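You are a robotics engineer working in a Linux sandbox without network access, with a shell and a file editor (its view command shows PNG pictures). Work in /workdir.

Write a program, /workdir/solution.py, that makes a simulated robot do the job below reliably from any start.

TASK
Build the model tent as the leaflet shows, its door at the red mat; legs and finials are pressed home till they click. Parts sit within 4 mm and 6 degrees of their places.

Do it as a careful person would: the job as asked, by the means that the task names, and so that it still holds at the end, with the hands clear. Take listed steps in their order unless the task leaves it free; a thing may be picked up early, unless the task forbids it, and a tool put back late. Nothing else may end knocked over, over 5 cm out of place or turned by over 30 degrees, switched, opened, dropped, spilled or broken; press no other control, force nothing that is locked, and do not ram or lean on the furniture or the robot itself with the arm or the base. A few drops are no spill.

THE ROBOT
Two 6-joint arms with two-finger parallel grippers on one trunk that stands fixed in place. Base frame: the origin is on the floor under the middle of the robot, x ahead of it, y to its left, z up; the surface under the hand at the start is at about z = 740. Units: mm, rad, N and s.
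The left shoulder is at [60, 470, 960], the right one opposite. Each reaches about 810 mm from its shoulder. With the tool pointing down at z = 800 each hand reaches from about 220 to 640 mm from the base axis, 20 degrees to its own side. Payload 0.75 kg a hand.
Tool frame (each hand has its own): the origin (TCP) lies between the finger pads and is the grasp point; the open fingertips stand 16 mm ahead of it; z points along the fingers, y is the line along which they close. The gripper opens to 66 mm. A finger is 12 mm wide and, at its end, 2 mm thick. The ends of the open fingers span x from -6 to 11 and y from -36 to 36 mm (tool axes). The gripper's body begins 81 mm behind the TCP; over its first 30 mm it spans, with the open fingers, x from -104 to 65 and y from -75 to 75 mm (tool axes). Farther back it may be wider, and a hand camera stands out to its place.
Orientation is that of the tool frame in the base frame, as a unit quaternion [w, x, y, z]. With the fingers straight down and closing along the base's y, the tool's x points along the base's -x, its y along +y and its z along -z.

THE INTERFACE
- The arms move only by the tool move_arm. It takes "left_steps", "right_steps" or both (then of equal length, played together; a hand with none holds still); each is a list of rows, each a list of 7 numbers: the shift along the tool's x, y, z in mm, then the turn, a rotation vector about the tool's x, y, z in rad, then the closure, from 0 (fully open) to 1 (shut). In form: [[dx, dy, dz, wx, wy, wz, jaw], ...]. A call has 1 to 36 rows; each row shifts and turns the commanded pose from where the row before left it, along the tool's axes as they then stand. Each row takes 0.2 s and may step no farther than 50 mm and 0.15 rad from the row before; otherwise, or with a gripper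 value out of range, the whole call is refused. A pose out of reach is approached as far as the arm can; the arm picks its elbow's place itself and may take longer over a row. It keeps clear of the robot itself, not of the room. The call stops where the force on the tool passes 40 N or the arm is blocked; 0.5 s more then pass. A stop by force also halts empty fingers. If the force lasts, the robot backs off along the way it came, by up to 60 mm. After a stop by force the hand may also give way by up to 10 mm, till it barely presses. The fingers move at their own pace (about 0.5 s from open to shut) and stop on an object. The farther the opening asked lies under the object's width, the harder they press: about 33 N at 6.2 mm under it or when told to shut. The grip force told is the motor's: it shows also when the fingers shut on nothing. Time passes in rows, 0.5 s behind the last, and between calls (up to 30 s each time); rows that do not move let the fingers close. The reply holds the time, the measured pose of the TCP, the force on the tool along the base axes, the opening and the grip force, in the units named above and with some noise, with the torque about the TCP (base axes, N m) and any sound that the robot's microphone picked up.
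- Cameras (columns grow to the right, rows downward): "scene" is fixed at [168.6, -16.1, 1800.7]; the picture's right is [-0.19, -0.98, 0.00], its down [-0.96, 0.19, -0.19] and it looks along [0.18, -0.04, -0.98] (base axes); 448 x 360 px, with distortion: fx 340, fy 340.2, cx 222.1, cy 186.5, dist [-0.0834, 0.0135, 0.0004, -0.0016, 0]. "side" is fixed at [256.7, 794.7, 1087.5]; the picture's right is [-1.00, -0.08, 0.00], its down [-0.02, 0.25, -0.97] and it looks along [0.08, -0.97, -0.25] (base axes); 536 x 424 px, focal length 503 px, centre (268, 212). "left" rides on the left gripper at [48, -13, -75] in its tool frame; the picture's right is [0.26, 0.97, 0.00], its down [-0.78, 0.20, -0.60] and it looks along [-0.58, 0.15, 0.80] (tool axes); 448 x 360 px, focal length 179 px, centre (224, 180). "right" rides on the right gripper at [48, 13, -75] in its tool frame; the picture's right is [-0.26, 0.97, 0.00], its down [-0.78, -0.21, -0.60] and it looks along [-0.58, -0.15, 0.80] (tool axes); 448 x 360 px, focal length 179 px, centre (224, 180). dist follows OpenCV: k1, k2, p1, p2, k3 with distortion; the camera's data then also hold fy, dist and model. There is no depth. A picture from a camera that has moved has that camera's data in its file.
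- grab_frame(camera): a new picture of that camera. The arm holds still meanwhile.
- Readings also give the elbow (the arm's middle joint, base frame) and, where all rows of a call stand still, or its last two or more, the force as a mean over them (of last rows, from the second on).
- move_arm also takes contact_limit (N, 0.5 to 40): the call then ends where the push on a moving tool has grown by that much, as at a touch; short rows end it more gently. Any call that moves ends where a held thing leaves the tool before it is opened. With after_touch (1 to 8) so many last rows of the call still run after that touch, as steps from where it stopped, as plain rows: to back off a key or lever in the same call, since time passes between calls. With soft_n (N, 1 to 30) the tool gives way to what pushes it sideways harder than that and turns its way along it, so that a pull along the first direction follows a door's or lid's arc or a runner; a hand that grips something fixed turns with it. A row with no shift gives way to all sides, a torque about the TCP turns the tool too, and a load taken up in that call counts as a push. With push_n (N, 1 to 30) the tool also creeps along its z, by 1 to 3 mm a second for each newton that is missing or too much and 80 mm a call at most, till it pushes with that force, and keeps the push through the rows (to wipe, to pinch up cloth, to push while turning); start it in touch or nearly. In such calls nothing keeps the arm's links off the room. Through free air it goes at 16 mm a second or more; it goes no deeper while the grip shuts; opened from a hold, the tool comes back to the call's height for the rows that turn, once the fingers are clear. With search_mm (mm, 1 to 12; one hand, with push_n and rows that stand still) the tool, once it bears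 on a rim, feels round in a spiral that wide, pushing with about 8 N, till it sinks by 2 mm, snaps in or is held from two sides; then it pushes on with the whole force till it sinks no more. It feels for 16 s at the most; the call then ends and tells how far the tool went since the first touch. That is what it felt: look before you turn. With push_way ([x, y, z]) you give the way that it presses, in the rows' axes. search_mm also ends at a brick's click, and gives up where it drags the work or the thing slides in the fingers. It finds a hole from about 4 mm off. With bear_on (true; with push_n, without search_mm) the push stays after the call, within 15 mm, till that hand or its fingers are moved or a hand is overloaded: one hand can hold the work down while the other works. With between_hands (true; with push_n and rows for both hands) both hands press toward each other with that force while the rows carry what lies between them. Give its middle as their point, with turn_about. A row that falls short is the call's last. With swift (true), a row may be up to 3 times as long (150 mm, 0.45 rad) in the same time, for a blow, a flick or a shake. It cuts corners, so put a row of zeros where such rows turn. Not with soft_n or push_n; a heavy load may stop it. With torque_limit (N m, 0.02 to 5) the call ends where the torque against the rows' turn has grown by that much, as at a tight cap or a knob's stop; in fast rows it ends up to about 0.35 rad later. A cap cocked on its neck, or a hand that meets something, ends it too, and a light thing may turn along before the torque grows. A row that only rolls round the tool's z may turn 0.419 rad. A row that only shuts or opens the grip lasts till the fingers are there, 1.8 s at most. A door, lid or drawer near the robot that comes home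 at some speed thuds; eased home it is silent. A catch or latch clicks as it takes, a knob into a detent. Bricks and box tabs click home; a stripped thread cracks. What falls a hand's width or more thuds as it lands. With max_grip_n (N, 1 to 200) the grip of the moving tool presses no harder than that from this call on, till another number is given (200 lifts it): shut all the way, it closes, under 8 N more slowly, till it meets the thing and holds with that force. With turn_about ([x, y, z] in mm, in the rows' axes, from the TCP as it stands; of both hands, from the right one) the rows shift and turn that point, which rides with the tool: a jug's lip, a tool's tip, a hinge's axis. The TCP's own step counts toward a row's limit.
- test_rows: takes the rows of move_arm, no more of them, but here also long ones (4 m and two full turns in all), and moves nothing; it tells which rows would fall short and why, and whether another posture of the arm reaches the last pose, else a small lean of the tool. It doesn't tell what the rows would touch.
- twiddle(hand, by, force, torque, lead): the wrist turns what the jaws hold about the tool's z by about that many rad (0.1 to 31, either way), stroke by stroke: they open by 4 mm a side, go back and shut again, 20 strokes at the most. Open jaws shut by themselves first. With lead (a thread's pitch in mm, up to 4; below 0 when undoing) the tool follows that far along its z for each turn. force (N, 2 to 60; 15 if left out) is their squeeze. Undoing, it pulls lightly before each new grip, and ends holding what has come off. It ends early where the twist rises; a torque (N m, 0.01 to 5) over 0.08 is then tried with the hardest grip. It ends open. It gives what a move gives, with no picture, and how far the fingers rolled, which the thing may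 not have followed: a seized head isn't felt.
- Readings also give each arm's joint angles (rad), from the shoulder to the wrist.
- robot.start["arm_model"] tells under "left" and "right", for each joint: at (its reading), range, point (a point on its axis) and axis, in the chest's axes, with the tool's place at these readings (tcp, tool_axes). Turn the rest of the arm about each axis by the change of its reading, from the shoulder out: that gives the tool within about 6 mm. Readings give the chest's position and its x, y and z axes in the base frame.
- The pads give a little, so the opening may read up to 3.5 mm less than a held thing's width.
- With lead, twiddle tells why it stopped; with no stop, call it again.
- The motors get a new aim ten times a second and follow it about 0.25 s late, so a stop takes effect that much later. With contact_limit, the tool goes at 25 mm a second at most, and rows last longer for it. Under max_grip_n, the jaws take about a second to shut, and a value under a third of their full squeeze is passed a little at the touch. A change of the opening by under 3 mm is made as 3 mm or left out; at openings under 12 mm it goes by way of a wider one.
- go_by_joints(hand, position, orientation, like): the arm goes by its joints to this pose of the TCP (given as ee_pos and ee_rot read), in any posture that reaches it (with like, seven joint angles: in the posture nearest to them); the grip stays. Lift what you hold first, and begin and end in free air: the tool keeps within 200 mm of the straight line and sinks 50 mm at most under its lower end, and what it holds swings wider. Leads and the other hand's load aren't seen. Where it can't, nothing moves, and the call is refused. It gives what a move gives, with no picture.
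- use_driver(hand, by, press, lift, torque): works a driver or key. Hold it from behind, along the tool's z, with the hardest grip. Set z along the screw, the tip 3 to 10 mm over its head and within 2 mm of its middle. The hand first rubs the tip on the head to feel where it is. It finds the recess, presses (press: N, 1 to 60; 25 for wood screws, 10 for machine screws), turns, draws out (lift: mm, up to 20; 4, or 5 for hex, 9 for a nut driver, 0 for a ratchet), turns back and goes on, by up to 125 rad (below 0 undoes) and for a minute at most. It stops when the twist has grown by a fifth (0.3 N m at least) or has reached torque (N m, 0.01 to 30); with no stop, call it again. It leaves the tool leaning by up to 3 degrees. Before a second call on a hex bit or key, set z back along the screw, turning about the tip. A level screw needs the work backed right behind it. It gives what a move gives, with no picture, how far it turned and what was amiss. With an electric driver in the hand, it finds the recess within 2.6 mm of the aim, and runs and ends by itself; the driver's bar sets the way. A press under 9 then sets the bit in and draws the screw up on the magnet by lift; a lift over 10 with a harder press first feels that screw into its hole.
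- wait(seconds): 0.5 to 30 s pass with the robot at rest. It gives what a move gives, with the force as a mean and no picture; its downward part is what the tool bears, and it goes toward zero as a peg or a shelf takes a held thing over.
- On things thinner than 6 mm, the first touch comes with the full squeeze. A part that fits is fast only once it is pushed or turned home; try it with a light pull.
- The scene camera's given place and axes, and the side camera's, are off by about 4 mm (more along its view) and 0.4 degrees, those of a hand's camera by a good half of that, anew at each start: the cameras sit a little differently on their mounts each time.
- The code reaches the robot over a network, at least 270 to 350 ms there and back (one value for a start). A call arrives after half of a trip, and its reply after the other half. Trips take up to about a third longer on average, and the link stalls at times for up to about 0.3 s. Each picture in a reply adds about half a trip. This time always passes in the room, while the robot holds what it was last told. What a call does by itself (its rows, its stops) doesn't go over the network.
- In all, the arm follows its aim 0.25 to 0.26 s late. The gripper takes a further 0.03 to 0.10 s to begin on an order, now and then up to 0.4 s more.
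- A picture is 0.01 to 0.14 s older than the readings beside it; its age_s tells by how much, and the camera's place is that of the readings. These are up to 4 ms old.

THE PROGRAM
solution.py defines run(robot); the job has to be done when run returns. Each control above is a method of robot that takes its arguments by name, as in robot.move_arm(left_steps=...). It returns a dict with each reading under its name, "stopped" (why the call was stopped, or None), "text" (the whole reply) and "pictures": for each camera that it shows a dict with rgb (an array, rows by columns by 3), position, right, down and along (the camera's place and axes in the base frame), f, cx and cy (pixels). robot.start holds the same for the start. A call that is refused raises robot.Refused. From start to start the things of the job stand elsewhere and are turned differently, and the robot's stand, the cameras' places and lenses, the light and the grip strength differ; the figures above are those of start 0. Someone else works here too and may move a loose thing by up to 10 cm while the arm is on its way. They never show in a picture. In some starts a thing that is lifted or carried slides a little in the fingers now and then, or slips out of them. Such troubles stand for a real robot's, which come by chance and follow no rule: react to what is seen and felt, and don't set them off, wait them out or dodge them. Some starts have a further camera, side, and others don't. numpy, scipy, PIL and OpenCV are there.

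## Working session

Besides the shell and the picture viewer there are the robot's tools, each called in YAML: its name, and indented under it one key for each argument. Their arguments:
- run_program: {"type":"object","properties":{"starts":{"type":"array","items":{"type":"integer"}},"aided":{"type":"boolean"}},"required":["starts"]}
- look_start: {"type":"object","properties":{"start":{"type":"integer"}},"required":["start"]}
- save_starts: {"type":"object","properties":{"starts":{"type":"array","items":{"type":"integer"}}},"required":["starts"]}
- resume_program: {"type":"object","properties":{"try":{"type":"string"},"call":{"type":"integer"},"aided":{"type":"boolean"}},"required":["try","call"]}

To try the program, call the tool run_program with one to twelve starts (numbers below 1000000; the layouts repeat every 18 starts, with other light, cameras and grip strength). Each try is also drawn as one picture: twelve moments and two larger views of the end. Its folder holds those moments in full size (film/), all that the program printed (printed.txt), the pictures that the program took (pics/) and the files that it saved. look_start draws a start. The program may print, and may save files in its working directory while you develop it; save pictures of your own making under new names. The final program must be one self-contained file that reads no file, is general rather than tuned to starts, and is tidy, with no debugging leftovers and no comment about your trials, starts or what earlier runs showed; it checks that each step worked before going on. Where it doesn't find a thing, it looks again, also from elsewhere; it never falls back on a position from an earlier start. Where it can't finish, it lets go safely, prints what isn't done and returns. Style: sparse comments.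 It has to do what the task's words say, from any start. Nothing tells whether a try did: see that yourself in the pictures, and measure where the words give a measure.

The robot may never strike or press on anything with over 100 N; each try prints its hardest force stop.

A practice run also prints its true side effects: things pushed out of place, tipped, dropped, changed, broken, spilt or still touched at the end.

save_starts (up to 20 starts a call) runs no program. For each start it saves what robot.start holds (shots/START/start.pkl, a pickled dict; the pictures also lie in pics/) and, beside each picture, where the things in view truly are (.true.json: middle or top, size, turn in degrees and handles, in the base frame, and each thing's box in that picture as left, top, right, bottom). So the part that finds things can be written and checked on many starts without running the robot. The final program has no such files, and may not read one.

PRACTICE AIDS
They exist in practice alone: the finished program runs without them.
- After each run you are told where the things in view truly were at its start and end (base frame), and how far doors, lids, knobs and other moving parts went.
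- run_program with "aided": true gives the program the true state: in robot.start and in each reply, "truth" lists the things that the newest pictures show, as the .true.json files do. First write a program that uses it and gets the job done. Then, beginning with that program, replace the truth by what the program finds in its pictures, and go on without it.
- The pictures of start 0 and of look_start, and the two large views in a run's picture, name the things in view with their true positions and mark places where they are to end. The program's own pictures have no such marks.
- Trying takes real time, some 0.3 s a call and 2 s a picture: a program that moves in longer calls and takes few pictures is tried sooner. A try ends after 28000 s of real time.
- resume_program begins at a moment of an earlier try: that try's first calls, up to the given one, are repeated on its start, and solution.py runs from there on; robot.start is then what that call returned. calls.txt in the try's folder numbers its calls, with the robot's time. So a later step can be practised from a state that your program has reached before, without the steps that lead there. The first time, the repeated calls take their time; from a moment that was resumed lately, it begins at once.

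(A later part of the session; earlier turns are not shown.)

```bash
cd /workdir && cat src/g_kit.py src/h_site.py
```

```text
from f_arm import *
# ---------------------------------------------------------------- the kit

ON_SIDE = pose(R=about_y(90 * DEG))
# How parts are laid on the bare table, and how else they may come to lie when they fall.
RESTING = {'finial': pose(UP * 8.15, about_y(85 * DEG)) @ pose(-UP * 13.5), 'ridge pole': pose(), 'roof': pose(),
           'gable frame': pose(), 'leg': pose((-50, 0, 6)) @ ON_SIDE}
FLAT_WALL = pose((-41, 0, 2)) @ ON_SIDE @ flat(0, 0, 0, np.pi / 2)
FALLEN = {'finial': pose(), 'ridge pole': pose((0, 6, 8), rot(EAST * np.pi / 2)),
          'gable frame': pose((-30, 0, 8.7)) @ ON_SIDE,
          'end wall': FLAT_WALL, 'door wall': FLAT_WALL, 'window wall': FLAT_WALL}
WALLS = ('end wall', 'end wall', 'door wall', 'window wall')
# What stands on the table, the largest first, and what it holds.
STOCK = [('leaflet', []), ('base', []), ('roof', []),
         ('wall holder', [(kind, flat(0, y, 10)) for kind, y in zip(WALLS, WALL_PLACES)]),
         ('gable holder', [('gable frame', flat(0, 25.5 * s, 10, np.pi / 2)) for s in BOTH]),
         ('leg holder', [('leg', flat(x, 0, 10)) for x in LEG_PLACES]),
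         ('ridge pole', []), ('finial', []), ('finial', [])]


class Slot(namedtuple('Slot', 'kind x y z yaw', defaults=[0])):
    """A part's place on the base, whose mat lies toward -y."""

    @property
    def T(self):
        return flat(*self[1:])


STEPS = [[Slot('leg', 90 * a, 60 * b, 15) for a in BOTH for b in BOTH],
         [Slot('end wall', 90 * a, 0, 15, np.pi / 2) for a in BOTH] + [Slot('window wall', 0, 60, 15)],
         [Slot('door wall', 0, -60, 15)],
         [Slot('gable frame', 90 * a, 0, 101) for a in BOTH],
         [Slot('ridge pole', 0, 0, 150.6)],
         [Slot('roof', 0, 0, 104.5)],
         [Slot('finial', 90 * a, 0, 165) for a in BOTH]]


def grip_at(point, azimuth, tilt, flip=1):
    """The tool pinching a point, leaning so that its camera is below it, or above it when flipped."""
    a = about_z(azimuth)
    return tool_pose(point, a[:, 1] * flip, a @ [np.sin(tilt), 0, -np.cos(tilt)]) @ pose(-PINCH)


class Kind:
    """How a kind of part is held: its width there, how deep it goes in, and the points that must meet."""

    def __init__(self, width, entry, height, keys, offsets=(0,), azimuths=(0,), tilts=range(-10, 56, 5), flips=(1,),
                 turns=2, faces=False, top=None, shallow=0, usual=(0, 15, 30), wobble=0.4, lying=None):
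        self.width, self.entry, self.keys, self.faces = width, entry, np.array(keys, float), faces
        # A part that clicks can also be pressed on its top, at this height.
        self.top, self.wobble = top, wobble
        styles = np.array(box(offsets, (height,), azimuths, tilts, flips), float)
        self.costs = (styles[:, 0] / 60) ** 2 + ((styles[:, 2] - np.mean(azimuths)) / 70) ** 2
        # A part that has fallen over is taken at this height along it.
        if lying:
            more = box((0,), (lying,), (0,), range(45, 106, 10), BOTH)
            styles, self.costs = np.vstack([styles, more]), np.r_[self.costs, np.full(len(more), 2)]
        self.turns = flat(0, 0, 0, np.arange(turns) * 2 * np.pi / turns)
        self.grips = np.array([grip_at((x, 0, z), az * DEG, tilt * DEG, flip) @ pose(-UP * shallow)
                               for x, z, az, tilt, flip in styles])
        self.usual = self.around(self.grips[np.isin(styles[:, 3], usual) & (styles[:, 4] == 1)]).reshape(-1, 4, 4)
        self.gap, self.height = width + 16, height
        self.skin = hand_skin(self.gap)
        if entry:
            self.skin = np.unique(np.vstack([self.skin, hand_skin(width)]), axis=0)

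    def around(self, grips):
        """Each grip in every turn that the part's symmetry allows."""
        return self.turns @ grips[:, None]


LONG_WALL = Kind(4, 20, 74, [(-78, 0, 0), (78, 0, 0)], range(-60, 61, 20), faces=True)
KINDS = {
    'leg': Kind(12, 20, 74, [(0, 0, 0)], turns=24, top=100, wobble=1.4, lying=74),
    'end wall': Kind(4, 20, 74, [(-48, 0, 0), (48, 0, 0)], range(-30, 31, 15), faces=True),
    'window wall': LONG_WALL,
    'door wall': LONG_WALL,
    'gable frame': Kind(16, 14, 43, [(0, -60, 0), (0, 60, 0)], azimuths=range(45, 136, 15),
                        usual=(20, 40), wobble=1.4, lying=50),
    'ridge pole': Kind(16, 27.5, 9, [(-90, 0, 0), (90, 0, 0)], range(-50, 51, 25), faces=True),
    'roof': Kind(24, 15, 70, [(-90, 0, 59), (90, 0, 59)], range(-15, 16, 15), faces=True),
    'finial': Kind(17, 13, 16, [(0, 0, 0)], tilts=range(30, 141, 5), flips=BOTH, turns=24, top=26.5, shallow=2,
                   usual=(60,), wobble=4),
}
RAIL = Kind(12, 0, 10.5, [(0, 0, 0)], faces=True)
from g_kit import *
# ---------------------------------------------------------------- looking and moving about

PARKED = {'left': grip_at((340, 390, 1030), -65 * DEG, 35 * DEG),
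          'right': grip_at((340, -390, 1030), 65 * DEG, 35 * DEG)}
# Where the left hand looks for what the overhead camera doesn't show; the right hand mirrors these.
LOOKOUTS = [(330, 330, 1010), (520, 330, 1000), (330, 90, 1010), (470, 130, 1000)]
CRUISES = (0, 800, 835, 870, 900, 930, 960, 1000, 1040)
TILTS = np.array([pose(R=rot([a, b, 0])) for a, b in box(*[np.arange(-48, 49, 6) * DEG] * 2)])
LINK_AXIS = np.outer(np.arange(0, 301, 30), UP)


def bearing(v):
    return np.arctan2(v[1], v[0])


def least_distance(pts, things):
    return min(shape.distance(apply(inv(T), pts)).min() for shape, T in things)


class Site:
    """The robot and what it knows of the table."""

    def __init__(self, robot):
        self.robot, self.world = robot, World()
        self.arms = [Arm(self.world, robot, side) for side in SHOULDER]
        self.overhead = Frame(self.world, None, camera_pose(robot.start['pictures']['scene']), spread((4, 4, 7), 0.4))
        # The table is known to reach as near as the nearest thing on it.
        self.front, self.unseen, self.fallen = np.inf, list(STOCK), set()

    def other(self, arm):
        return self.arms[arm is self.arms[0]]

    def stands(self):
        """What stands on the table by itself."""
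        return [body for body in self.world.bodies() if body.parent is None and body.kind in FITTED and not body.lost]

    def relief(self, without=(), margin=4, more=()):
        """The height map of everything but what the hands carry."""
        left_out = [frame for arm in self.arms for frame in arm.family()] + list(without)
        return Relief([(body.shape, body.T) for body in self.world.bodies() if body not in left_out] + list(more), margin)

    def look(self, *arms):
        """Takes pictures with the hands, or else from overhead, and follows what has rolled or slid."""
        views = [arm.picture() for arm in arms]
        views = views or [View(self.robot.grab_frame(camera='scene')['pictures']['scene'], self.overhead)]
        for view in views:
            self.world.observe(view)
            for stand in self.stands():
                if stand.kind == 'finial' and self.missing(stand, [view]):
                    self.track(stand, view)
        for arm in self.arms:
            if arm.held and arms:
                self.world.weigh(views, arm.held, [(arm, arm.held.T, self.play(arm.held, 4))])
        return views

    @staticmethod
    def missing(body, views):
        count, share = tally(view.found[part] for view in views for part in body.family() if part in view.found)
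        return count > 20 and share < FAINT.get(body.kind, PRESENT)

    @staticmethod
    def play(part, scale=1.0):
        """How a part may lie differently between the fingers; flat faces square it."""
        kind = KINDS[part.kind]
        spin = kind.wobble * (1 if kind.faces else np.sqrt(scale))
        cov = spread((0.8 * scale, 0.3, 0.8 * scale), (spin, max(1.2 * scale, spin), spin))
        return carried(cov, inv(part.local) @ pose(PINCH))

    def evidence(self, view, without=(), over=False):
        view.T = view.camera.T
        return view.evidence(self.world.scene(view.camera, without), over)

    def track(self, body, view, reach=130):
        """Looks for a thing on the table around its known place, and tells whether the picture shows it."""
        family, old = body.family(), flat(*apply(body.T, body.shape.middle)[:2], TABLE)
        group, gain = [(part.shape, inv(old) @ part.T) for part in family], self.evidence(view, family)
        found = [entry for entry in view.search(gain, group, old[:2, 3], reach) if body.kind in KINDS or entry[1][0, 0] > 0]
        score, _, share = view.polish(gain, group, old, 1500, 1.5, 3, 1)
        guesses = [self.on_table(body, T @ group[0][1], 3) for _, T, _ in found]
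        moved = self.world.weigh([view], body, guesses)
        if body not in view.found and found and found[0][0] > 1.15 * score + 10 and found[0][2] > TELLING:
            body.reset(*guesses[0])
            moved = True
        count, edges = tally(view.found[part] for part in family if part in view.found)
        return edges > FAINT.get(body.kind, CERTAIN) if count > 30 else moved or share > TELLING

    @staticmethod
    def on_table(body, T, shift):
        """A guess that a body rests on the table, about at T."""
        return None, T, body.level((shift, shift, 0.1), (0.02, 0.02, shift * (2.5 if body.kind == 'finial' else 0.5)), T)

    def settled(self, part, T, eye):
        """A guess that a part, which the eye sees as if at T on the table, lies as low as it can on other things."""
        middle, relief, pts = apply(T, part.shape.middle), self.relief([part], 0), part.shape.skin(6)
        poses = TILTS @ shifted(T, -middle)
        for height in range(0, 200, 2):
            raised = shifted(poses, middle + (eye - middle) * height / (eye - middle)[2])
            clear = relief.clearance(raised, pts)
            if clear.max() > -1:
                break
        return None, raised[clear.argmax()], part.level(4, (6, 6, 3), raised[clear.argmax()])

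    def outlooks(self, near=None):
        """Pictures of the table from the hands at several places, beginning with one over a point."""
        posts = [(arm, np.array([x, y if arm.side == 'left' else -y, z])) for x, y, z in LOOKOUTS for arm in self.arms]
        if near is not None:
            arm = self.arms[int(near[1] < 0)]
            inward = (SHOULDER[arm.side] - near) * [1, 1, 0]
            posts.sort(key=lambda post: norm((post[1] - near)[:2]))
            posts.insert(0, (arm, np.r_[near[:2], 990] + inward / norm(inward) * max(norm(inward) - 520, 40)))
        for arm, point in posts:
            self.park(self.other(arm))
            self.swing(arm, grip_at(point, bearing(point - SHOULDER[arm.side]), -10 * DEG))
            yield self.look(arm)[0]

    def discover(self, view, demand, kind, content):
        """Looks all over the table for a thing and what it holds, and tells whether the picture shows it."""
        resting, before = RESTING.get(kind, pose()), self.world.save()
        group = [(SHAPES[kind], resting)] + [(SHAPES[name], local) for name, local in content]
        for _, T, share in view.search(self.evidence(view), group, (440, 0), 600)[:1]:
            body = Frame(self.world, None, pose(), spread(0, 0), kind)
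            body.reset(*self.on_table(body, T @ resting, 6 if view.camera is self.overhead else 12))
            for name, local in content:
                Frame(self.world, body, local, spread((0.4, 0.4, 0.1), 0.4), name)
            if kind == 'leaflet':
                return True
            if share > TELLING if kind == 'finial' else (
                    share > demand and tally(self.world.fit(view, body.family()).values())[1] > CERTAIN):
                self.front = min(self.front, apply(body.T, body.shape.hull)[:, 0].min())
                return True
        self.world.restore(before)
        return False

    def survey(self, first):
        """Finds what is missing of the kit, from overhead and from the hands; half-hidden things wait for better views."""
        more = (view for outlook in self.outlooks() for view in (outlook, *self.look()))
        for k, view in enumerate(itertools.chain([first], more)):
            self.unseen = [entry for entry in self.unseen if not self.discover(view, 0.4 * 0.9 ** k, *entry)]
            self.unseen = [entry for entry in self.unseen if entry[0] != 'leaflet']
            if not self.unseen:
                break

    def review(self):
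        """Parks the hands and checks where everything stands."""
        for arm in self.arms:
            self.park(arm)
        first, = self.look()
        for stand in self.stands():
            if stand not in self.fallen and not self.track(stand, first) and stand.family()[-1].kind in KINDS:
                views = enumerate(self.outlooks(stand.T[:3, 3]))
                if not any(self.track(stand, view, 900 if k else 250) for k, view in views) and stand.kind in KINDS:
                    stand.lose()
        self.survey(first)

    def retrieve(self, part, places):
        """Looks for a lost part in some places on the stands, and for how it may lie about."""
        near = part.T[:3, 3]
        for k, view in enumerate(self.outlooks(near)):
            gain = self.evidence(view, over=True)
            guesses = [(stand, stand.T @ local, spread(1.5, 2)) for stand, local in places]
            for lying in (poses[part.kind] for poses in (RESTING, FALLEN) if part.kind in poses):
                for _, T, _ in view.search(gain, [(part.shape, lying)], near[:2], 700 if k else 250):
                    guesses += [self.on_table(part, T @ lying, 3), self.settled(part, T @ lying, view.T[:3, 3])]
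            if self.world.weigh([view], part, guesses):
                return self.fallen.add(part)

    @staticmethod
    def outline_of(arm):
        pts = hand_skin(max(arm.opening, WIDE_OPEN * (1 - arm.jaw)))
        return pts if arm.held is None else np.vstack([pts, apply(arm.held.local, arm.held.shape.skin(6))])

    def apart(self, arm, path, postures=None, load=True):
        """The least distance from the other arm and its load along a path of joint angles."""
        other, pts, mine = self.other(arm), self.outline_of(arm)[::4], []
        for q in path:
            T, _, links = chain(arm.side, q + arm.joints.error(q))
            mine += [apply(T, pts)] + [apply(link, LINK_AXIS) for link in links]
        return least_distance(np.vstack(mine), [part for q in postures or [other.q] for part in other.whole(q, load)])

    @staticmethod
    def raised(arm, T, height):
        """A pose that much higher, drawn toward the shoulder as far as the reach asks."""
        inward = (SHOULDER[arm.side] - T[:3, 3]) * [1, 1, 0]
        for back in range(0, 200, 15):
            higher = shifted(T, UP * height + inward / norm(inward) * back)
            if height == 0 or spare(arm.side, higher) > 5:
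                return higher
        return T

    def route(self, arm, T):
        """A path of joint angles through free air to T, as low as clears everything, and what room it lacks."""
        pts, relief, best = self.outline_of(arm), self.relief(margin=9), None
        for detour, back, cruise in itertools.product(([], [PARKED[arm.side]]), (0, 90), CRUISES):
            ends = [end @ pose(-UP * back) for end in (arm.T, T)]
            ends = [end if spare(arm.side, end) > 5 else near for end, near in zip(ends, (arm.T, T))]
            up, down = (self.raised(arm, end, max(cruise - apply(end, pts)[:, 2].min(), 0)) for end in ends)
            corners, path = [arm.q] + [arm.solve(corner) for corner in [ends[0], up, *detour, down, ends[1], T]], []
            for a, b in zip(corners, corners[1:]):
                length = norm((b - a) * [600, 600, 450, 150, 200, 120])
                path += list(np.linspace(a, b, int(length / 12) + 2)[1:]) if length > 1 or not path else []
            poses = np.array([chain(arm.side, q + arm.joints.error(q))[0] for q in path])
            from_ends = np.minimum(*(norm(poses[:, :3, 3] - end[:3, 3]) for end in (arm.T, T)))
            lack = np.maximum(np.minimum(from_ends / 3, 15) - relief.clearance(poses, pts), 0).sum()
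            if best is None or lack < best[1]:
                lack += 5 * max(20 - self.apart(arm, path[1::2] or path), 0)
            if best is None or lack < best[1] - (10 if detour else 1):
                best = path, lack
            if lack < 1:
                break
        return best

    def swing(self, arm, T):
        if not arm.aim_known:
            arm.jump(arm.solve(self.raised(arm, arm.T, 30)))
        path = self.route(arm, T)[0]
        arm.follow(path[:-2][::-2][::-1] + path[-2:])
        if arm.stopped:
            arm.shunned.append(T)
            raise Setback('the arm was stopped on its way')

    def park(self, arm):
        if norm(arm.T[:3, 3] - PARKED[arm.side][:3, 3]) > 30:
            self.swing(arm, PARKED[arm.side])

    def gate(self, arm, T):
        """The nearest pose with room all round from which a straight line leads to T."""
        pts, wide, narrow = self.outline_of(arm), self.relief(margin=8), self.relief(margin=3)
        sideways = [(0, 0)] + [(r * np.cos(a), r * np.sin(a)) for r in (15, 30, 50) for a in np.arange(8) * np.pi / 4]
        offsets = np.array([(x, y, z) for x, y in sideways for z in range(0, 150, 10)])
        offsets = offsets[np.argsort(norm(offsets * [3, 3, 1]))]
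        gates = shifted(np.tile(T, (len(offsets), 1, 1)), offsets)
        usable = spare(arm.side, gates) > 4
        gates, offsets = gates[usable], offsets[usable]
        clear = wide.clearance(gates, pts)
        for k in np.flatnonzero(clear > 6):
            way = shifted(np.tile(T, (12, 1, 1)), np.outer(np.arange(1, 13) / 12, offsets[k]))
            if narrow.clearance(way, pts).min() > 0:
                return gates[k]
        return gates[clear.argmax()] if len(gates) else T

    def rise(self, arm):
        """Lifts a hand clear of what is around it."""
        arm.line(shifted(arm.T, UP * 22), self.gate(arm, shifted(arm.T, UP * 30)))

    def watch(self, arm, point, busy):
        """Brings an idle hand to where its camera sees a point, clear of the other hand's poses."""
        other, arm.jaw = self.other(arm), 0.0
        styles = np.array(box(range(-45, 46, 15), (35, 50, 65), (110, 150, 190, 240, 300)), float)
        toward = bearing(point - SHOULDER[arm.side])
        posts = np.array([grip_at(point, toward + az * DEG, tilt * DEG) @ pose(-UP * back) for az, tilt, back in styles])
        costs = (norm((styles - [0, 50, 0]) / [60, 40, 1e9]) ** 2 + styles[:, 2] / 100
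                 + 3 * (abs(posts[:, :3, 2] @ busy[-1][:3, 1]) - 0.6) ** 2 + arm.dislike(posts))
        pts = np.vstack([hand_skin(WIDE_OPEN), hand_skin(10)])
        usable = (spare(arm.side, posts) > 15) & (self.relief(margin=15).clearance(posts, pts) > 20)
        postures = [other.q] + [other.solve(T) for T in busy]
        for post in posts[usable][costs[usable].argsort()]:
            if self.apart(arm, [arm.solve(post)], postures) > 35 and self.route(arm, post)[1] < 10:
                return self.swing(arm, post)
```

```bash
cd /workdir && cat src/i_plan.py src/j_hand.py
```

```text
from h_site import *
# ---------------------------------------------------------------- planning

Plan = namedtuple('Plan', 'cost arm part grip onward', defaults=[None] * 4)
Passing, Resting = namedtuple('Passing', 'T grip'), namedtuple('Resting', 'T')
Pull = namedtuple('Pull', 'arm kind grip poses')
NO_PLAN = Plan(np.inf)
SPOTS = flat(*np.array(box(range(240, 601, 40), range(-400, 401, 40), (TABLE,), np.arange(12) * 30 * DEG)).T)
MEETINGS = flat(*np.array(box((260, 320, 380, 440), (-90, 0, 90), (800, 850, 900, 950), np.arange(24) * 15 * DEG)).T)
PULLS = np.array(box(range(-160, 41, 10), range(-120, 121, 20), np.arange(-90, 91, 15) * DEG))
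SKEWS, LEANS = np.array([0, -20, 20, -40, 40]) * DEG, np.array([0, -6, 6]) * DEG
BACKED = pose(-UP * 55)
BULGE = np.array(box((-104, -70, -30), (0,), (-84, -112, -140)))


def rate(arm, kind, poses, relief, lift, least=9):
    """The cost of each tool pose; infinite where it is out of reach or the hand would hit something."""
    room = np.minimum(spare(arm.side, poses), spare(arm.side, shifted(poses, UP * lift)) + 4)
    down, clear = -poses[..., 2, :3], np.full(room.shape, -99.0)
    usable = (room > least) & (abs(down[..., 1]) < 0.25)
    clear[usable] = relief.clearance(poses[usable], kind.skin)
    cost = (8 / np.maximum(room, 1) + 1.5 * (1 - down[..., 2]) + 2 * np.maximum(-down[..., 0] - 0.1, 0) ** 2
            + 10 * down[..., 1] ** 2 + 0.5 / np.maximum(clear + 2, 1))
    return np.where(clear > -1, cost + arm.dislike(poses), np.inf)


def cheapest(plans):
    return min(plans, key=lambda plan: plan.cost, default=NO_PLAN)


def ease(poses, needs):
    """For each pose of a stand, the room for the worst served set of grips: by any arm, and by the wanted arms."""
    room = [{side: spare(side, shifted(poses[:, None] @ grips, UP * 30)).max(1) for side in SHOULDER} for grips, _ in needs]
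    return (np.min([np.max(list(each.values()), 0) for each in room], 0),
            np.min([np.max([each[side] for side in sides], 0) for each, (_, sides) in zip(room, needs)], 0))


class Planner(Site):
    def on_top(self, pts, margin):
        """Whether sets of points keep that far from where the table may end."""
        return ((pts[..., 0] > max(self.front + margin, 215)) & (pts[..., 1] < 450)).all(-1)

    def placing(self, arm, slot, grips, relief, least=9):
        """For each grip and each turn of the part, the cost of setting it in its place."""
        kind = KINDS[slot.kind]
        return rate(arm, kind, self.base.T @ slot.T @ kind.around(grips), relief, kind.entry + 14, least)

    @staticmethod
    def taking(arm, kind, T, relief):
        """The grips on a part at T in each of their turns, and their costs."""
        grips = kind.around(kind.grips)
        costs = np.zeros(grips.shape[:2]) + kind.costs[:, None]
        if T[2, 2] < 0.5 and len(kind.turns) > 2:
            # Closing fingers turn a round part that lies, or a wall that leans in its slot, parallel to them.
            level = abs((T @ grips[0])[:, 2, 1]).argsort()[:2]
            middle = pose(apply(T, UP * kind.height))
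            skews = inv(T) @ middle @ flat(0, 0, 0, SKEWS) @ inv(middle) @ T
            grips = np.concatenate([skew @ grips[:, level] for skew in skews], 1)
            costs = np.concatenate([costs[:, level] + 3 * skew ** 2 for skew in SKEWS], 1)
        elif kind.width < 5:
            grips = np.concatenate([pose(R=rot(EAST * lean)) @ grips for lean in LEANS], 1)
            costs = np.concatenate([costs + 50 * lean ** 2 for lean in LEANS], 1)
        return grips, costs + rate(arm, kind, T @ grips, relief, 35)

    def offers(self, parts, more=()):
        """The grips that each arm has on each part, with their costs."""
        for part in parts:
            if part.parent in self.arms:
                yield part.parent, part, inv(part.local)[None, None], np.zeros((1, 1))
                continue
            relief = self.relief([part], more=more)
            for arm in self.arms:
                yield arm, part, *self.taking(arm, KINDS[part.kind], part.T, relief)

    def tent(self):
        """The shapes that will stand on the base when it is done."""
        return [(SHAPES[slot.kind], self.base.T @ slot.T) for step in STEPS[3:] for slot in step]

    def plan(self, slot, offers, rest=False):
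        """The best way to get a part to a place: in one grip, from hand to hand, or by laying it down in between."""
        kind, plans = KINDS[slot.kind], []
        relief = self.relief([part for _, part, _, _ in offers if part.parent is self.base])
        onward = {arm: self.placing(arm, slot, kind.grips, relief).min(1) for arm in self.arms}
        for arm, part, grips, costs in () if rest else offers:
            ahead = self.placing(arm, slot, grips[0], relief, 3).min(1) if arm.held is part else onward[arm]
            total = costs + ahead[:, None]
            plans.append(Plan(total.min(), arm, part, grips.reshape(-1, 4, 4)[total.argmin()]))
        for arm, part, grips, costs in offers if cheapest(plans).cost > 5 else ():
            usable = np.isfinite(costs)
            if usable.any() and kind.faces and not rest:
                plans.append(self.passing(arm, part, grips[usable], costs[usable], onward[self.other(arm)]))
            lays = part.kind in RESTING and (part.kind != 'leg' or part in self.fallen)
            if usable.any() and lays and cheapest(plans).cost > 5:
                plans.append(self.resting(arm, part, grips[usable][costs[usable].argmin()], costs.min(), onward))
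        return cheapest(plans)

    def passing(self, giver, part, firsts, costs, onward):
        """The cheapest pair of grips in which the hands, facing each other, have room to pass a part on."""
        kind, taker, slack = KINDS[part.kind], self.other(giver), 4 * (giver.held is part)
        seconds = kind.around(kind.grips).reshape(-1, 4, 4)
        total = costs[:, None] + np.repeat(onward + kind.costs, len(kind.turns))
        ahead = (seconds[:, 0, 3] - firsts[:, None, 0, 3]) * firsts[:, None, 1, 1]
        total[(firsts[:, None, 1, 1] * seconds[:, 1, 1] > 0) | (ahead < 25 - slack)] = np.inf
        i, j = np.nonzero(np.isfinite(total))
        bulges = SHAPES['palm'].distance(apply(inv(firsts)[i] @ seconds[j], BULGE)).min(1)
        total[i, j] += np.where(bulges < 12 - slack, np.inf, 0)
        relief = self.relief([part], 15)
        places = MEETINGS[relief.clearance(MEETINGS, part.shape.skin(12)) > 35]
        for k in np.argsort(total, None)[:min(np.isfinite(total).sum(), 3000)]:
            first, second = firsts[k // len(seconds)], seconds[k % len(seconds)]
            if least_distance(apply(inv(first) @ second, kind.skin), hand_parts(kind.gap)) < 12 - slack:
                continue
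            room = np.min([spare(arm.side, places @ grip @ back) for arm, grip in ((giver, first), (taker, second))
                           for back in (pose(), BACKED)], 0)
            for T in places[np.argsort(places[:, 2, 3] / 20 - np.minimum(room, 60))[:min((room > 25 - 2 * slack).sum(), 8)]]:
                if (relief.clearance(np.array([T @ first, T @ second]), kind.skin).min() > 25 - slack
                        and self.apart(taker, [taker.solve(T @ second)], [giver.solve(T @ first)], False) > 10 - slack):
                    return Plan(total.flat[k] + 2, giver, part, first, Passing(T, second))
        return NO_PLAN

    def resting(self, arm, part, grip, cost, onward):
        """The best free spot on the table from which a part can then be placed in one grip."""
        kind, relief, pts = KINDS[part.kind], self.relief([part], more=self.tent()), part.shape.skin(12)
        spots = SPOTS @ RESTING[part.kind]
        spots = spots[(self.relief([part], 35).clearance(spots, pts) > -2) & self.on_top(apply(spots, pts), 10)
                      & (spare(arm.side, spots @ grip) > 30)]
        room = np.zeros(len(spots))
        for taker, ahead in onward.items():
            grips = kind.around(kind.grips[ahead < ahead.min() + 1.5])[:, ::len(kind.turns) // 2].reshape(-1, 4, 4)
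            room = np.maximum(room, spare(taker.side, spots[:, None] @ grips).max(1, initial=0))
        spots, plans = spots[room > 40], []
        for T in spots[np.argsort(norm(spots[:, :2, 3] - part.T[:2, 3]))[:60]]:
            down = rate(arm, kind, (T @ grip)[None], relief, 35)[0]
            again = min((self.taking(taker, kind, T, relief)[1] + ahead[:, None]).min()
                        for taker, ahead in onward.items())
            plans.append(Plan(cost + down + again + 1, arm, part, grip, Resting(T)))
        return cheapest(plans)

    def hauling(self, stand, needs, handles, limit):
        """The move of a stand over the table that best brings some sets of grips into reach, if any helps."""
        pulls = PULLS[norm(PULLS * [1, 1, 120]) <= limit]
        steps = np.linspace(0, 1, 7)[:, None, None] * pulls + [*stand.T[:2, 3], yaw_of(stand.T)]
        poses, pts = flat(steps[..., 0], steps[..., 1], TABLE, steps[..., 2]), stand.shape.skin(12)
        pts = pts[pts[:, 2] < 5]
        narrow, wide, roomy = (self.relief(stand.family(), margin) for margin in (4, 14, 40))
        free = ((narrow.clearance(poses[1:], pts).min(0) > -1) & (wide.clearance(poses[-1], pts) > -1)
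                & self.on_top(apply(poses[-1], pts), -5))
        pulls, poses = pulls[free], poses[:, free]
        if not free.any():
            return None
        anyhow, directly = ease(np.vstack([stand.T[None], poses[-1]]), needs)
        worth = np.minimum(anyhow, 20) + 0.4 * (np.minimum(anyhow, 50) + np.clip(directly, -20, 30))
        gains = worth[1:] - worth[0] - norm(pulls * [1, 1, 120]) / 15 - 4 * (roomy.clearance(poses[-1], pts) < -1)
        holds = []
        for kind, local, without in handles:
            grips, relief = local @ kind.around(kind.grips).reshape(-1, 4, 4), self.relief(without)
            for arm in self.arms:
                costs = rate(arm, kind, stand.T @ grips, relief, 35)
                holds += [(costs[k], arm, kind, grips[k]) for k in costs.argsort()[:12] if np.isfinite(costs[k])]
        holds.sort(key=lambda hold: hold[0])
        for k in np.argsort(-gains)[:min((gains > 4).sum(), 60)]:
            for _, arm, kind, grip in holds:
                hands = poses[:, k] @ grip
                # A wall would slide along its slot.
                slides = kind.width < 5 and abs(pulls[k, :2] @ hands[0, :2, 1]) < 0.6 * norm(pulls[k, :2])
                if not slides and np.isfinite(rate(arm, kind, hands, narrow, 35)).all():
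                    return Pull(arm, kind, grip, poses[:, k])
        return None
from i_plan import *
# ---------------------------------------------------------------- handling

# Shifts in mm and turns in degrees that are tried, one after another, on a part that doesn't go in.
NUDGES = [(0, 0, 0), (0, 0, 0), (1.3, 0, 0), (-1.3, 0, 0), (0, 1.3, 0), (0, -1.3, 0), (0, 0, 1.2), (0, 0, -1.2)]


class Handler(Planner):
    def confirm(self, body, views):
        """Calls for a wider look, once, if close pictures don't show a body where it should be."""
        if self.missing(body, views) and body not in self.doubted:
            self.doubted.add(body)
            raise Setback(f'the {body.kind} is not where it was')

    def grasp(self, arm, body, kind, grip):
        """Closes the fingers on a body, correcting the way by sight."""
        in_air = body.parent in self.arms

        def goal(back):
            return body.T @ grip @ pose(-UP * back) if in_air else shifted(body.T @ grip, UP * back)

        def check():
            views = self.look(arm)
            if body.parent is None and not kind.faces and not self.track(body, views[0], 24):
                self.track(body, views[0])
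            self.confirm(body if in_air or body.parent is None else body.parent, views)
            off = untwist(inv(planned) @ goal(0))
            if norm(off[:3]) > 25 or norm(off[3:]) > 20 * DEG or spare(arm.side, goal(0)) < 2:
                raise Moved(f'the {body.kind} has moved')

        planned, arm.jaw = goal(0), 1 - kind.gap / WIDE_OPEN
        self.swing(arm, self.gate(arm, goal(55 if in_air else 45)))
        check()
        for back, enough in ((40, 6), (22, 2.5), (0, 1.4)):
            for attempt in range(3):
                miss = apply(inv(goal(back)) @ arm.T, PINCH) - PINCH
                if norm(miss * [0.7, 1, 0.5]) < enough * (1 + 0.4 * (attempt == 2)):
                    break
                if attempt and not back:
                    arm.line(goal(12))
                arm.line(goal(back))
                if arm.stopped:
                    arm.shunned.append(planned)
                    raise Setback('the hand met something')
                if attempt == 0:
                    check()
        arm.open_to(0)
        if not max(kind.width - 3.2, 1.3) < arm.opening < kind.width + 2:
            arm.shunned.append(planned)
            complaint = f'the fingers closed to {arm.opening:.0f} mm on the {body.kind}'
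            if arm.opening < 1.3 and body.kind in KINDS and not in_air:
                body.lose()
            arm.open_to(arm.opening + 16)
            raise Setback(complaint)
        self.doubted.clear()

    def attach(self, arm, part):
        """Closed fingers centre a part and turn it parallel to their pads."""
        local = inv(arm.T) @ part.T
        normal, axis = local[:3, 1] * np.sign(local[1, 1]), local[:3, 2]
        across = np.cross(NORTH, axis)
        turn = np.cross(normal, NORTH) if KINDS[part.kind].faces else across / norm(across) * np.arcsin(axis[1])
        local = pose(PINCH, rot(turn)) @ pose(-PINCH) @ local
        local[1, 3] = 0
        part.reset(arm, arm.T @ local, spread(0, 0))
        part.loosen(self.play(part))
        arm.held = part

    def let_go(self, arm, guess):
        part, arm.held = arm.held, None
        part.reset(*guess)
        arm.open_to(KINDS[part.kind].gap)

    def pick(self, arm, part, grip):
        stand = part.parent
        self.park(self.other(arm))
        self.homes.setdefault(part, [(stand, part.local)] if stand else [])
        self.grasp(arm, part, KINDS[part.kind], grip)
        self.origins[part] = stand, part.local
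        self.attach(arm, part)
        if stand:
            stand.loosen(stand.level((1, 1, 0), (0, 0, 0.5)))
        arm.line(shifted(arm.T, UP * 35))
        self.look(arm)

    def hand_over(self, giver, passing):
        part, taker = giver.held, self.other(giver)
        self.park(taker)
        self.swing(giver, passing.T @ inv(part.local))
        self.grasp(taker, part, KINDS[part.kind], passing.grip)
        self.attach(taker, part)
        giver.held = None
        giver.open_to(KINDS[part.kind].gap)
        giver.line(giver.T @ BACKED)
        self.park(giver)
        self.look(taker)

    def lay_down(self, arm, T):
        part = arm.held
        self.park(self.other(arm))
        self.swing(arm, self.gate(arm, shifted(T @ inv(part.local), UP * 30)))
        self.look(arm)
        arm.line(T @ inv(part.local), speed=4, free=False)
        self.let_go(arm, self.on_table(part, T, 3))
        self.rise(arm)
        self.look(arm)

    def haul(self, stand, pull):
        arm = pull.arm
        self.park(self.other(arm))
        self.grasp(arm, stand, pull.kind, pull.grip)
        grip = inv(stand.T) @ arm.T
        arm.line(*(pull.poses[1:] @ grip), speed=4, free=False)
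        arm.ease_off()
        T = arm.T @ inv(grip)
        stand.reset(*self.on_table(stand, flat(*T[:2, 3], TABLE, yaw_of(T)), 6))
        arm.open_to(pull.kind.gap)
        self.rise(arm)
        self.track(stand, self.look(arm)[0], 60)

    def seat(self, arm, stand, slot):
        """Sets the held part into its place on a stand, with the other hand looking on, and tells whether it sits."""
        part, watcher = arm.held, self.other(arm)
        kind = KINDS[part.kind]
        places = slot @ kind.turns
        costs = rate(arm, kind, stand.T @ places @ inv(part.local), self.relief(), kind.entry + 14, 0)
        place = nudged = places[costs.argmin()]

        def goal(height):
            return shifted(stand.T @ nudged @ inv(part.local), UP * height)

        def check():
            self.confirm(stand, self.look(watcher, arm))
            if norm((goal(0) - arm.T)[:2, 3]) > 60 or spare(arm.side, goal(kind.entry + 5)) < 0:
                raise Moved(f'the {stand.kind} has moved')

        self.park(watcher)
        self.swing(arm, self.gate(arm, goal(kind.entry + 20)))
        self.watch(watcher, apply(stand.T @ place, kind.keys.mean(0) + UP * 15), [goal(kind.entry + 14), goal(0)])
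        arm.heard = watcher.heard = ''
        for x, y, yaw in NUDGES:
            nudged = place @ flat(x, y, 0, yaw * DEG)
            self.line_up(arm, goal, check)
            if self.lower(arm, goal):
                break
            if arm.stopped:
                raise Setback(f'the {part.kind} met something hard')
            arm.line(goal(kind.entry + 14))
            part.loosen(self.play(part))
            stand.loosen(stand.level((0.5, 0.5, 0), (0, 0, 0.2)))
        else:
            return False
        clicks = kind.top and stand is self.base
        T, seated = goal(0), (stand, stand.T @ place, spread((0.7, 0.7, 1), 0.7))
        try:
            self.press(arm, T, stand.T @ place, (11, 14, 17, 20) if clicks else (4,))
            self.let_go(arm, seated)
        except Slipped:
            if not self.clicked():
                raise
            part.reset(*seated)
        clicked = self.clicked()
        stand.loosen(stand.level((0.7, 0.7, 0), (0, 0, 0.3)))
        self.rise(arm)
        views = self.look(watcher, arm)
        self.world.weigh(views, part, [(stand, part.T, spread(3, 4))])
        self.doubted.clear()
        if self.missing(part, views) and not clicked:
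            part.lose()
            return False
        upright = norm(apply(part.local, kind.keys) - apply(place, kind.keys)).max() < 3.5 and part.local[2, 2] > 0.996
        if clicks and not clicked and upright:
            clicked = self.press_top(arm, part, T[:3, :3])
        return clicked if clicks else upright

    def line_up(self, arm, goal, check):
        """Brings the held part over its place, in short steps that sink, since the joints stick least that way."""
        part = arm.held
        kind = KINDS[part.kind]
        check()
        if norm((goal(0) - arm.T)[:2, 3]) > 20:
            self.swing(arm, self.gate(arm, goal(kind.entry + 20)))
            check()
        for step, height in enumerate((14, 10, 6, 3, 12, 7, 3)):
            arm.line(goal(kind.entry + height), speed=4)
            if step in (0, 4):
                check()
            miss = apply(part.T, kind.keys) - apply(goal(0) @ part.local, kind.keys)
            if step and norm(miss[:, :2]).max() < (0.8 if height > 3 else 1.2):
                break

    @staticmethod
    def lower(arm, goal):
        """Lets the held part down in stages, and tells whether it went in."""
        entry = KINDS[arm.held.kind].entry
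        for height in np.linspace(entry - 5, 0, int(entry / 7) + 1):
            arm.line(goal(height), speed=3, free=False)
            if arm.stopped or (arm.T - goal(height))[2, 3] > (4.5 if height else 6):
                return False
        return True

    def press(self, arm, T, place, forces):
        """Presses down harder and harder until there is a click or the fingers slide, then eases off."""
        for force in forces:
            if self.clicked() or arm.stopped or (T - arm.T)[2, 3] > 3:
                break
            arm.push(T, place[:3, 3], -UP * force)
        arm.ease_off()
        return self.clicked()

    def clicked(self):
        return any('snap' in arm.heard for arm in self.arms)

    def press_top(self, arm, part, R):
        """Presses a part home with the shut fingertips, where it would slide between them."""
        tip = np.array([3.2 - np.clip(15 * R[2, 0], -4.5, 4.5), 0, 15.2])

        def goal(height):
            return pose(apply(part.T, UP * KINDS[part.kind].top) + UP * height, R) @ pose(-tip)

        for _ in range(3):
            arm.line(goal(16))
            arm.open_to(0)
            for height in (11, 7, 3):
                self.look(self.other(arm), arm)
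                arm.line(goal(height), speed=4)
            arm.line(goal(0), speed=3, free=False)
            clicked = self.press(arm, goal(0), part.T, (14, 20, 26, 32))
            arm.line(goal(16))
            if clicked:
                break
        arm.open_to(KINDS[part.kind].gap)
        return clicked
```

```bash
cd /workdir && cat src/k_build.py spy.py stub.py stub_drop.py
```

```text
from j_hand import *
# ---------------------------------------------------------------- the job


class Builder(Handler):
    def __init__(self, robot):
        super().__init__(robot)
        self.filled, self.homes, self.origins, self.hauled = {}, {}, {}, {}
        self.doubted, self.slot = set(), None

    @property
    def base(self):
        return next((body for body in self.world.bodies() if body.kind == 'base'), None)

    def open_slots(self, steps=1):
        left = [[slot for slot in step if slot not in self.filled] for step in STEPS]
        return sum([slots for slots in left if slots][:steps], [])

    def loose(self, name):
        return [body for body in self.world.bodies()
                if body.kind == name and body not in self.filled.values() and not body.lost]

    def suppliers(self, name):
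        """The arms that can come by a part of this kind, if need be from the other hand."""
        kind = KINDS[name]
        sides = [side for side in SHOULDER if kind.faces or name == 'finial'
                 or any(spare(side, part.T @ kind.usual).max() > 8 for part in self.loose(name))]
        return sides or list(SHOULDER)

    def bring_near(self, demand):
        """Draws the base or a holder nearer if grips have less room than that, and tells whether it did."""
        slots = self.open_slots(len(STEPS))
        handles = [(RAIL, slot.T @ pose(EAST * k * (KINDS[slot.kind].keys[1, 0] - 20)), ())
                   for slot in slots if slot.kind in WALLS for k in (-1, 0, 1)]
        handles = handles or [(KINDS[part.kind], part.local, [part]) for part in self.filled.values()
                              if part.kind not in WALLS]
        needs = [(slot.T @ KINDS[slot.kind].usual, self.suppliers(slot.kind)) for slot in slots]
        jobs = [(self.base, needs, handles, 400)]
        for holder in self.stands():
            parts = holder.family()[1:]
            if demand > 8 and holder is not self.base and any(part.kind == slots[0].kind for part in parts):
                jobs.append((holder, [(part.local @ KINDS[part.kind].usual, SHOULDER) for part in parts],
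                             [(KINDS[part.kind], part.local, [part]) for part in parts], 40))
        for stand, needs, handles, limit in jobs:
            if ease(stand.T[None], needs)[1][0] < demand:
                pull = self.hauling(stand, needs, handles, min(limit - self.hauled.get(stand, 0), 220))
                if pull:
                    self.haul(stand, pull)
                    self.hauled[stand] = self.hauled.get(stand, 0) + max(norm((pull.poses[-1] - pull.poses[0])[:3, 3]), 30)
                    return True
        return False

    def make_room(self):
        """Moves a part away that the growing tent would block, and tells whether it did."""
        for part in self.stands():
            slot = next((slot for slot in self.open_slots(len(STEPS)) if slot.kind == part.kind), None)
            later = self.tent()[:4 if part.kind == 'finial' else 2]
            if part.kind in ('finial', 'ridge pole') and not any(
                    np.isfinite(costs).any() for *_, costs in self.offers([part], later)):
                plan = self.plan(slot, list(self.offers([part])), rest=True)
                if np.isfinite(plan.cost):
                    self.pick(plan.arm, part, plan.grip)
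                    plan = self.plan(slot, list(self.offers([part])), rest=True)
                    self.lay_down(part.parent, plan.onward.T if plan.onward else self.origins[part][1])
                    return True
        return False

    def begin(self):
        """Picks up a part that has gone astray, or else the one for the hardest of the open places."""
        slots = [slot for slot in self.open_slots() if self.loose(slot.kind)]
        if not slots or not self.base:
            raise Stuck('a part is not in sight')
        parts = [part for name in {slot.kind for slot in slots} for part in self.loose(name)]
        strays = [part for part in parts if part.parent is self.base or (part in self.fallen and not part.parent)]
        if strays:
            parts, slots = strays[:1], [slot for slot in slots if slot.kind == strays[0].kind]
        elif self.bring_near(8) or self.make_room():
            return
        offers = {name: list(self.offers([part for part in parts if part.kind == name]))
                  for name in {slot.kind for slot in slots}}
        plans = {slot: self.plan(slot, offers[slot.kind]) for slot in slots}
        feasible = [slot for slot in slots if np.isfinite(plans[slot].cost)]
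        if (not feasible if strays else feasible != slots) and self.bring_near(40):
            return
        if not feasible:
            raise Stuck(f'no grip serves for the {slots[0].kind}')
        self.slot = (min if strays else max)(feasible, key=lambda slot: plans[slot].cost)
        self.pick(*plans[self.slot][1:4])

    def put_back(self, arm):
        """Sets the held part down where it was taken from, or else as it hangs on a free spot."""
        part = arm.held
        kind, (stand, local) = KINDS[part.kind], self.origins[part]
        places = stand.T @ local @ kind.turns if stand else local[None]
        if np.isfinite(rate(arm, kind, places @ inv(part.local), self.relief(), 35, 0)).any():
            if stand:
                self.seat(arm, stand, local)
            else:
                self.lay_down(arm, local)
        if arm.held:
            pts = part.shape.skin(12)
            spots = SPOTS @ shifted(part.T, -np.r_[part.T[:2, 3], apply(part.T, pts)[:, 2].min()])
            spots = spots[(self.relief(margin=20).clearance(spots, pts) > -2) & self.on_top(apply(spots, pts), 10)]
            self.lay_down(arm, spots[rate(arm, kind, spots @ inv(part.local), self.relief(), 35).argmin()])

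    def support(self, slot):
        """A place on the base; a finial goes where its pin has come to stand."""
        pins = [apply(part.local, UP * 64) for part in self.filled.values() if part.kind == 'gable frame']
        if slot.kind != 'finial':
            return slot.T
        return flat(*min(pins, key=lambda pin: abs(pin[0] - slot.x))[:2], slot.z)

    def advance(self):
        """Does the next thing: makes room, picks a part, passes it on, lays it down or seats it."""
        arm = next((arm for arm in self.arms if arm.held), None)
        if arm is None:
            return self.begin()
        part = arm.held
        plan = self.plan(self.slot, list(self.offers([part])))
        if not np.isfinite(plan.cost):
            self.put_back(arm)
            raise Setback(f'the {part.kind} does not reach its place in this grip')
        if isinstance(plan.onward, Passing):
            self.hand_over(arm, plan.onward)
        elif isinstance(plan.onward, Resting):
            self.lay_down(arm, plan.onward.T)
        elif self.seat(arm, self.base, self.support(self.slot)):
            self.filled[self.slot] = part
        elif not arm.held:
            raise Moved(f'the {part.kind} does not sit right')
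        else:
            if self.origins[part][0] is None:
                self.put_back(arm)
            raise Setback(f'the {part.kind} does not go in')

    def free_hands(self):
        """Lifts the hands out of whatever they are among, and opens those that are shut on nothing."""
        for arm in self.arms:
            if arm.jaw > 0.99 and not arm.held and arm.opening > 1.3:
                arm.open_to(arm.opening + 16)
            if self.relief(margin=8).clearance(arm.T, self.outline_of(arm)) < 6:
                self.rise(arm)
            if arm.jaw > 0.99 and not arm.held:
                arm.open_to(WIDE_OPEN)

    def recover(self, setback):
        self.free_hands()
        if not isinstance(setback, (Moved, Slipped)):
            self.review()
        for part in self.world.bodies():
            if part.lost:
                places = [(self.base, slot.T) for slot in self.open_slots() if slot.kind == part.kind]
                self.retrieve(part, places + self.homes.get(part, []))

    def prepare(self):
        for arm in self.arms:
            arm.jump(arm.solve(PARKED[arm.side]))
        self.survey(*self.look())
        for arm in self.arms:
            self.world.fit(self.look(arm)[0], arm.fingers)

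    def build(self):
        action, patience = self.prepare, 14
        while self.open_slots() and patience > 0:
            try:
                action()
                action = self.advance
            except Setback as setback:
                print('Setback:', setback)
                action, patience = partial(self.recover, setback), patience - setback.weight

    def leave(self):
        """Puts down what a hand still holds, and draws both hands clear."""
        for _ in range(3):
            try:
                self.free_hands()
                for arm in self.arms:
                    if arm.held:
                        self.put_back(arm)
                for arm in self.arms:
                    self.park(arm)
                return
            except Setback as setback:
                print('Setback:', setback)


def run(robot):
    builder = Builder(robot)
    try:
        builder.build()
    except (ArithmeticError, LookupError, ValueError, robot.Refused) as error:
        print('Cannot go on:', error)
    builder.leave()
    left = builder.open_slots(len(STEPS))
    print('Not in place: ' + ', '.join(slot.kind for slot in left) if left else 'The tent is built.')
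"""Development logging: wraps the builder, compares with the truth, keeps snapshots."""
import sys,time,pickle,io,os,traceback,functools
sys.path.insert(0,'/workdir/src'); sys.path.insert(0,'/workdir')
import numpy as np
np.set_printoptions(precision=1,suppress=True,linewidth=220)
NM={'model base':'base','tent leg':'leg','striped roof':'roof'}
def wrap(a,p=2*np.pi): return (a+p/2)%p-p/2
class Tap:
    def __init__(s,robot): s.r=robot; s.start=robot.start; s.Refused=robot.Refused; s.n=0; s.last=robot.start; s.truth=robot.start.get('truth',[]); s.time=0; s.pics={}; s.fake=getattr(type(robot),'fake',0)
    def __getattr__(s,name):
        def call(**kw):
            key=s.__dict__.get('drop')
            if key and name=='move_arm' and len(kw.get(key,()))>=8:
                rows=kw[key]; k=max(len(rows)//s.part,2); s.drop=None; s.r.move_arm(**{key:rows[:k]+[[0]*6+[0.2]]*3}); s.n+=1; kw={key:rows[k:]}; s.say('INJECTED DROP')
            s.n+=1; r=getattr(s.r,name)(**kw); s.last=r; s.time=r.get('time_s',s.time)
            s.pics.update(r.get('pictures') or {})
            if r.get('truth'): s.truth=r['truth']
            return r
        return call
def dump(obj,path,M):
    class P(pickle.Pickler):
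        def persistent_id(s,o):
            if isinstance(o,Tap): return 'robot'
            if isinstance(o,M.Shape): return [k for k,v in M.SHAPES.items() if v is o][0]
    b=io.BytesIO(); P(b).dump(obj); return b.getvalue()
def load(b,M,tap=None):
    class U(pickle.Unpickler):
        def persistent_load(s,k): return tap if k=='robot' else M.SHAPES[k]
    return U(io.BytesIO(b)).load()
def run(robot,M,main,resume=None,drops=()):
    tap=Tap(robot); out=open('log.txt','w'); snaps=open('snaps.pkl','wb'); moves=[]; t0=time.time(); c0=time.process_time()
    def say(*a): print(f'{tap.n:4d}',*a,file=out,flush=True)
    M.say=say
    tap.say=say
    def true_of(b):
        c=M.apply(b.T,b.shape.middle); L=[t for t in tap.truth if NM.get(t['name'],t['name'])==b.kind]
        return min(L,key=lambda t:M.norm(np.array(t['centre'])-c)) if L else None
    def err(b):
        t=true_of(b)
        if not t: return ''
        if b.kind=='base': return f"base{M.apply(b.T,[0,0,17])-t['centre']}{wrap(M.yaw_of(b.T)/M.DEG-t['yaw'],360):.1f}"
        return f"{b.kind}{M.apply(b.T,b.shape.middle)-t['centre']}t{np.degrees(np.arccos(min(b.T[2,2],1))):.0f}/{t['tilt']}"
    def inbase(b,site):
        t,tb=true_of(b),true_of(site.base)
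        if not(t and tb): return ''
        a=M.yaw_of(site.base.T); B=M.flat(*tb['centre'][:2],740,a)
        return f"true-in-base{M.apply(M.inv(B),t['centre'])} est{M.apply(M.inv(site.base.T)@b.T,b.shape.middle)} yaw{wrap(t['yaw']-tb['yaw'],180):.0f} tilt{t['tilt']} foot{t['foot_top_z'][0]-740:.0f}"
    ob=M.World.observe
    def observe(w,view):
        before=dump((w,view.camera),None,M); ob(w,view)
        if getattr(tap,'fake',0): return
        pickle.dump((tap.n,before,dump((w,view.camera),None,M),[tap.pics[getattr(view.camera.parent,'side','scene')]],tap.truth),snaps); snaps.flush()
    M.World.observe=observe
    lk=M.Site.look
    def look(site,*arms):
        vs=lk(site,*arms); s=''; base=getattr(site,'base',None)
        focus=getattr(site,'_focus',None)
        if focus is not None and focus.shape: s=inbase(focus,site) if focus is not base and M.norm((focus.T-base.T)[:2,3])<150 else err(focus)
        say('  look',*[getattr(v.camera.parent,'side','scene')[0]+':'+' '.join(f'{b.kind[:4]}{n}/{x*100:.0f}' for b,(n,x) in v.found.items() if b is focus or b is base or (focus is not None and b is focus.parent) or (x<.35 and n>25)) for v in vs],'|',s)
        return vs
    M.Site.look=look
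    we=M.World.weigh
    def weigh(w,views,body,guesses):
        T=body.T; r=we(w,views,body,guesses)
        if r: say('  WEIGH',body.kind,'moved',M.apply(body.T,body.shape.middle)-M.apply(T,body.shape.middle),'turn',M.rotvec(body.T[:3,:3]@T[:3,:3].T)/M.DEG,err(body))
        return r
    M.World.weigh=weigh
    sd=M.Arm.send
    def send(arm,aims):
        try: sd(arm,aims)
        finally:
            r=tap.last; t=r['text']; qa=M.joints_for(arm.side,aims[-1])[0]
            moves.append((tap.n,arm.side,qa,arm.q,r[arm.side+'_contact_force'],r[arm.side+'_torque'],arm.held and arm.held.kind,arm.stopped,t))
            extra=[l for l in t.split('\n') if l.strip() and not l.startswith(('left_','right_','time_s','chest')) and 'joints allow' not in l]
            if arm.stopped or any(k in t.lower() for k in('heard','left the','slip')): say('  !',r['stopped'],' / '.join(extra)[:300])
    M.Arm.send=send
    ln=M.Arm.line
    def line(arm,*c,**k):
        T=c[-1]; d=T[:3,3]-arm.T[:3,3]; ln(arm,*c,**k); say('  line',d,'miss',arm.T[:3,3]-T[:3,3],'rot',M.rotvec(arm.T[:3,:3]@T[:3,:3].T)/M.DEG,'F',np.round(tap.last.get(arm.side+'_contact_force',0)),'o',arm.opening)
    M.Arm.line=line
    pu=M.Arm.push
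    def push(arm,T,p,f,*a,**k):
        pu(arm,T,p,f,*a,**k); say('  push',f[2],'at',arm.T[:3,3]-T[:3,3],'rot',M.rotvec(arm.T[:3,:3]@T[:3,:3].T)/M.DEG,'F',np.round(tap.last.get(arm.side+'_contact_force',0)))
    M.Arm.push=push
    def traced(cls,name):
        f=getattr(cls,name)
        def g(site,*a,**k):
            d=[]
            for x in a:
                if isinstance(x,M.Arm): d.append(x.side)
                elif isinstance(x,M.Frame):
                    d.append(x.kind)
                    if name in('pick','haul','retrieve'): site._focus=x
                elif isinstance(x,np.ndarray) and x.shape==(4,4): d.append(f'{x[:3,3].round()} tilt{np.degrees(np.arccos(np.clip(-x[2,2],-1,1))):.0f}')
                elif isinstance(x,M.Pull): d.append(f'{x.arm.side} {(x.poses[-1]-x.poses[0])[:2,3]} turn {wrap(M.yaw_of(x.poses[-1])-M.yaw_of(x.poses[0]))/M.DEG:.0f} grip {x.grip[:3,3]}')
                elif isinstance(x,tuple) and hasattr(x,'T'): d.append(f'{x.T[:3,3].round()}')
            say(name.upper(),*d,f't={tap.time:.0f} real={time.time()-t0:.0f} cpu={time.process_time()-c0:.0f}')
            try: return f(site,*a,**k)
            except M.Setback as e:
                if not hasattr(e,'told'): say('SETBACK in',name,e); e.told=1
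                raise
        setattr(cls,name,g)
    for name in('pick','seat','swing','haul','hand_over','lay_down','recover','find','press_top','review','begin','put_back','retrieve','leave'):
        if hasattr(M.Builder,name): traced(M.Builder,name)
    pk=M.Builder.pick; drops=list(drops); rng=np.random.default_rng(int(robot.start['left_ee_pos'][0]*10))
    def pick(site,arm,part,grip):
        pk(site,arm,part,grip)
        if part.kind in drops: drops.remove(part.kind); tap.drop=arm.side+'_steps'; tap.part=int(rng.choice([2,3,5]))
    M.Builder.pick=pick
    ad=M.Builder.advance
    def advance(site):
        if not getattr(tap,'fake',0): open(f'state_{tap.n}.pkl','wb').write(dump(site,None,M))
        say('STATE')
        try: return ad(site)
        except M.Setback as e:
            if not hasattr(e,'told'): say('SETBACK',e)
            raise
    M.Builder.advance=advance
    try:
        if resume:
            tap.n=resume[1]; site=load(open(f'/workdir/runs/{resume[0]}/state_{resume[1]}.pkl','rb').read(),M,tap); site.prepare=lambda: None; site.build(); site.leave()
        else: main(tap)
    except Exception: s=traceback.format_exc(); say(s); print(s[-200:])
    finally:
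        pickle.dump(moves,open('moves.pkl','wb')); print('calls',tap.n,'time',tap.time,'real',round(time.time()-t0),'cpu',round(time.process_time()-c0))
import sys; sys.path.insert(0,'/workdir')
import spy, k_build as M
def run(robot): spy.run(robot,M,lambda r: M.run(r))
import sys; sys.path.insert(0,'/workdir')
import spy, k_build as M
def run(robot):
    h=int(robot.start['left_ee_pos'][0]*10+robot.start['right_ee_pos'][1]*10)
    drops=['finial','finial',['ridge pole','roof'][h%2]]+[[],['gable frame'],['leg']][h//2%3]; print(drops)
    spy.run(robot,M,lambda r: M.run(r),drops=drops)
```

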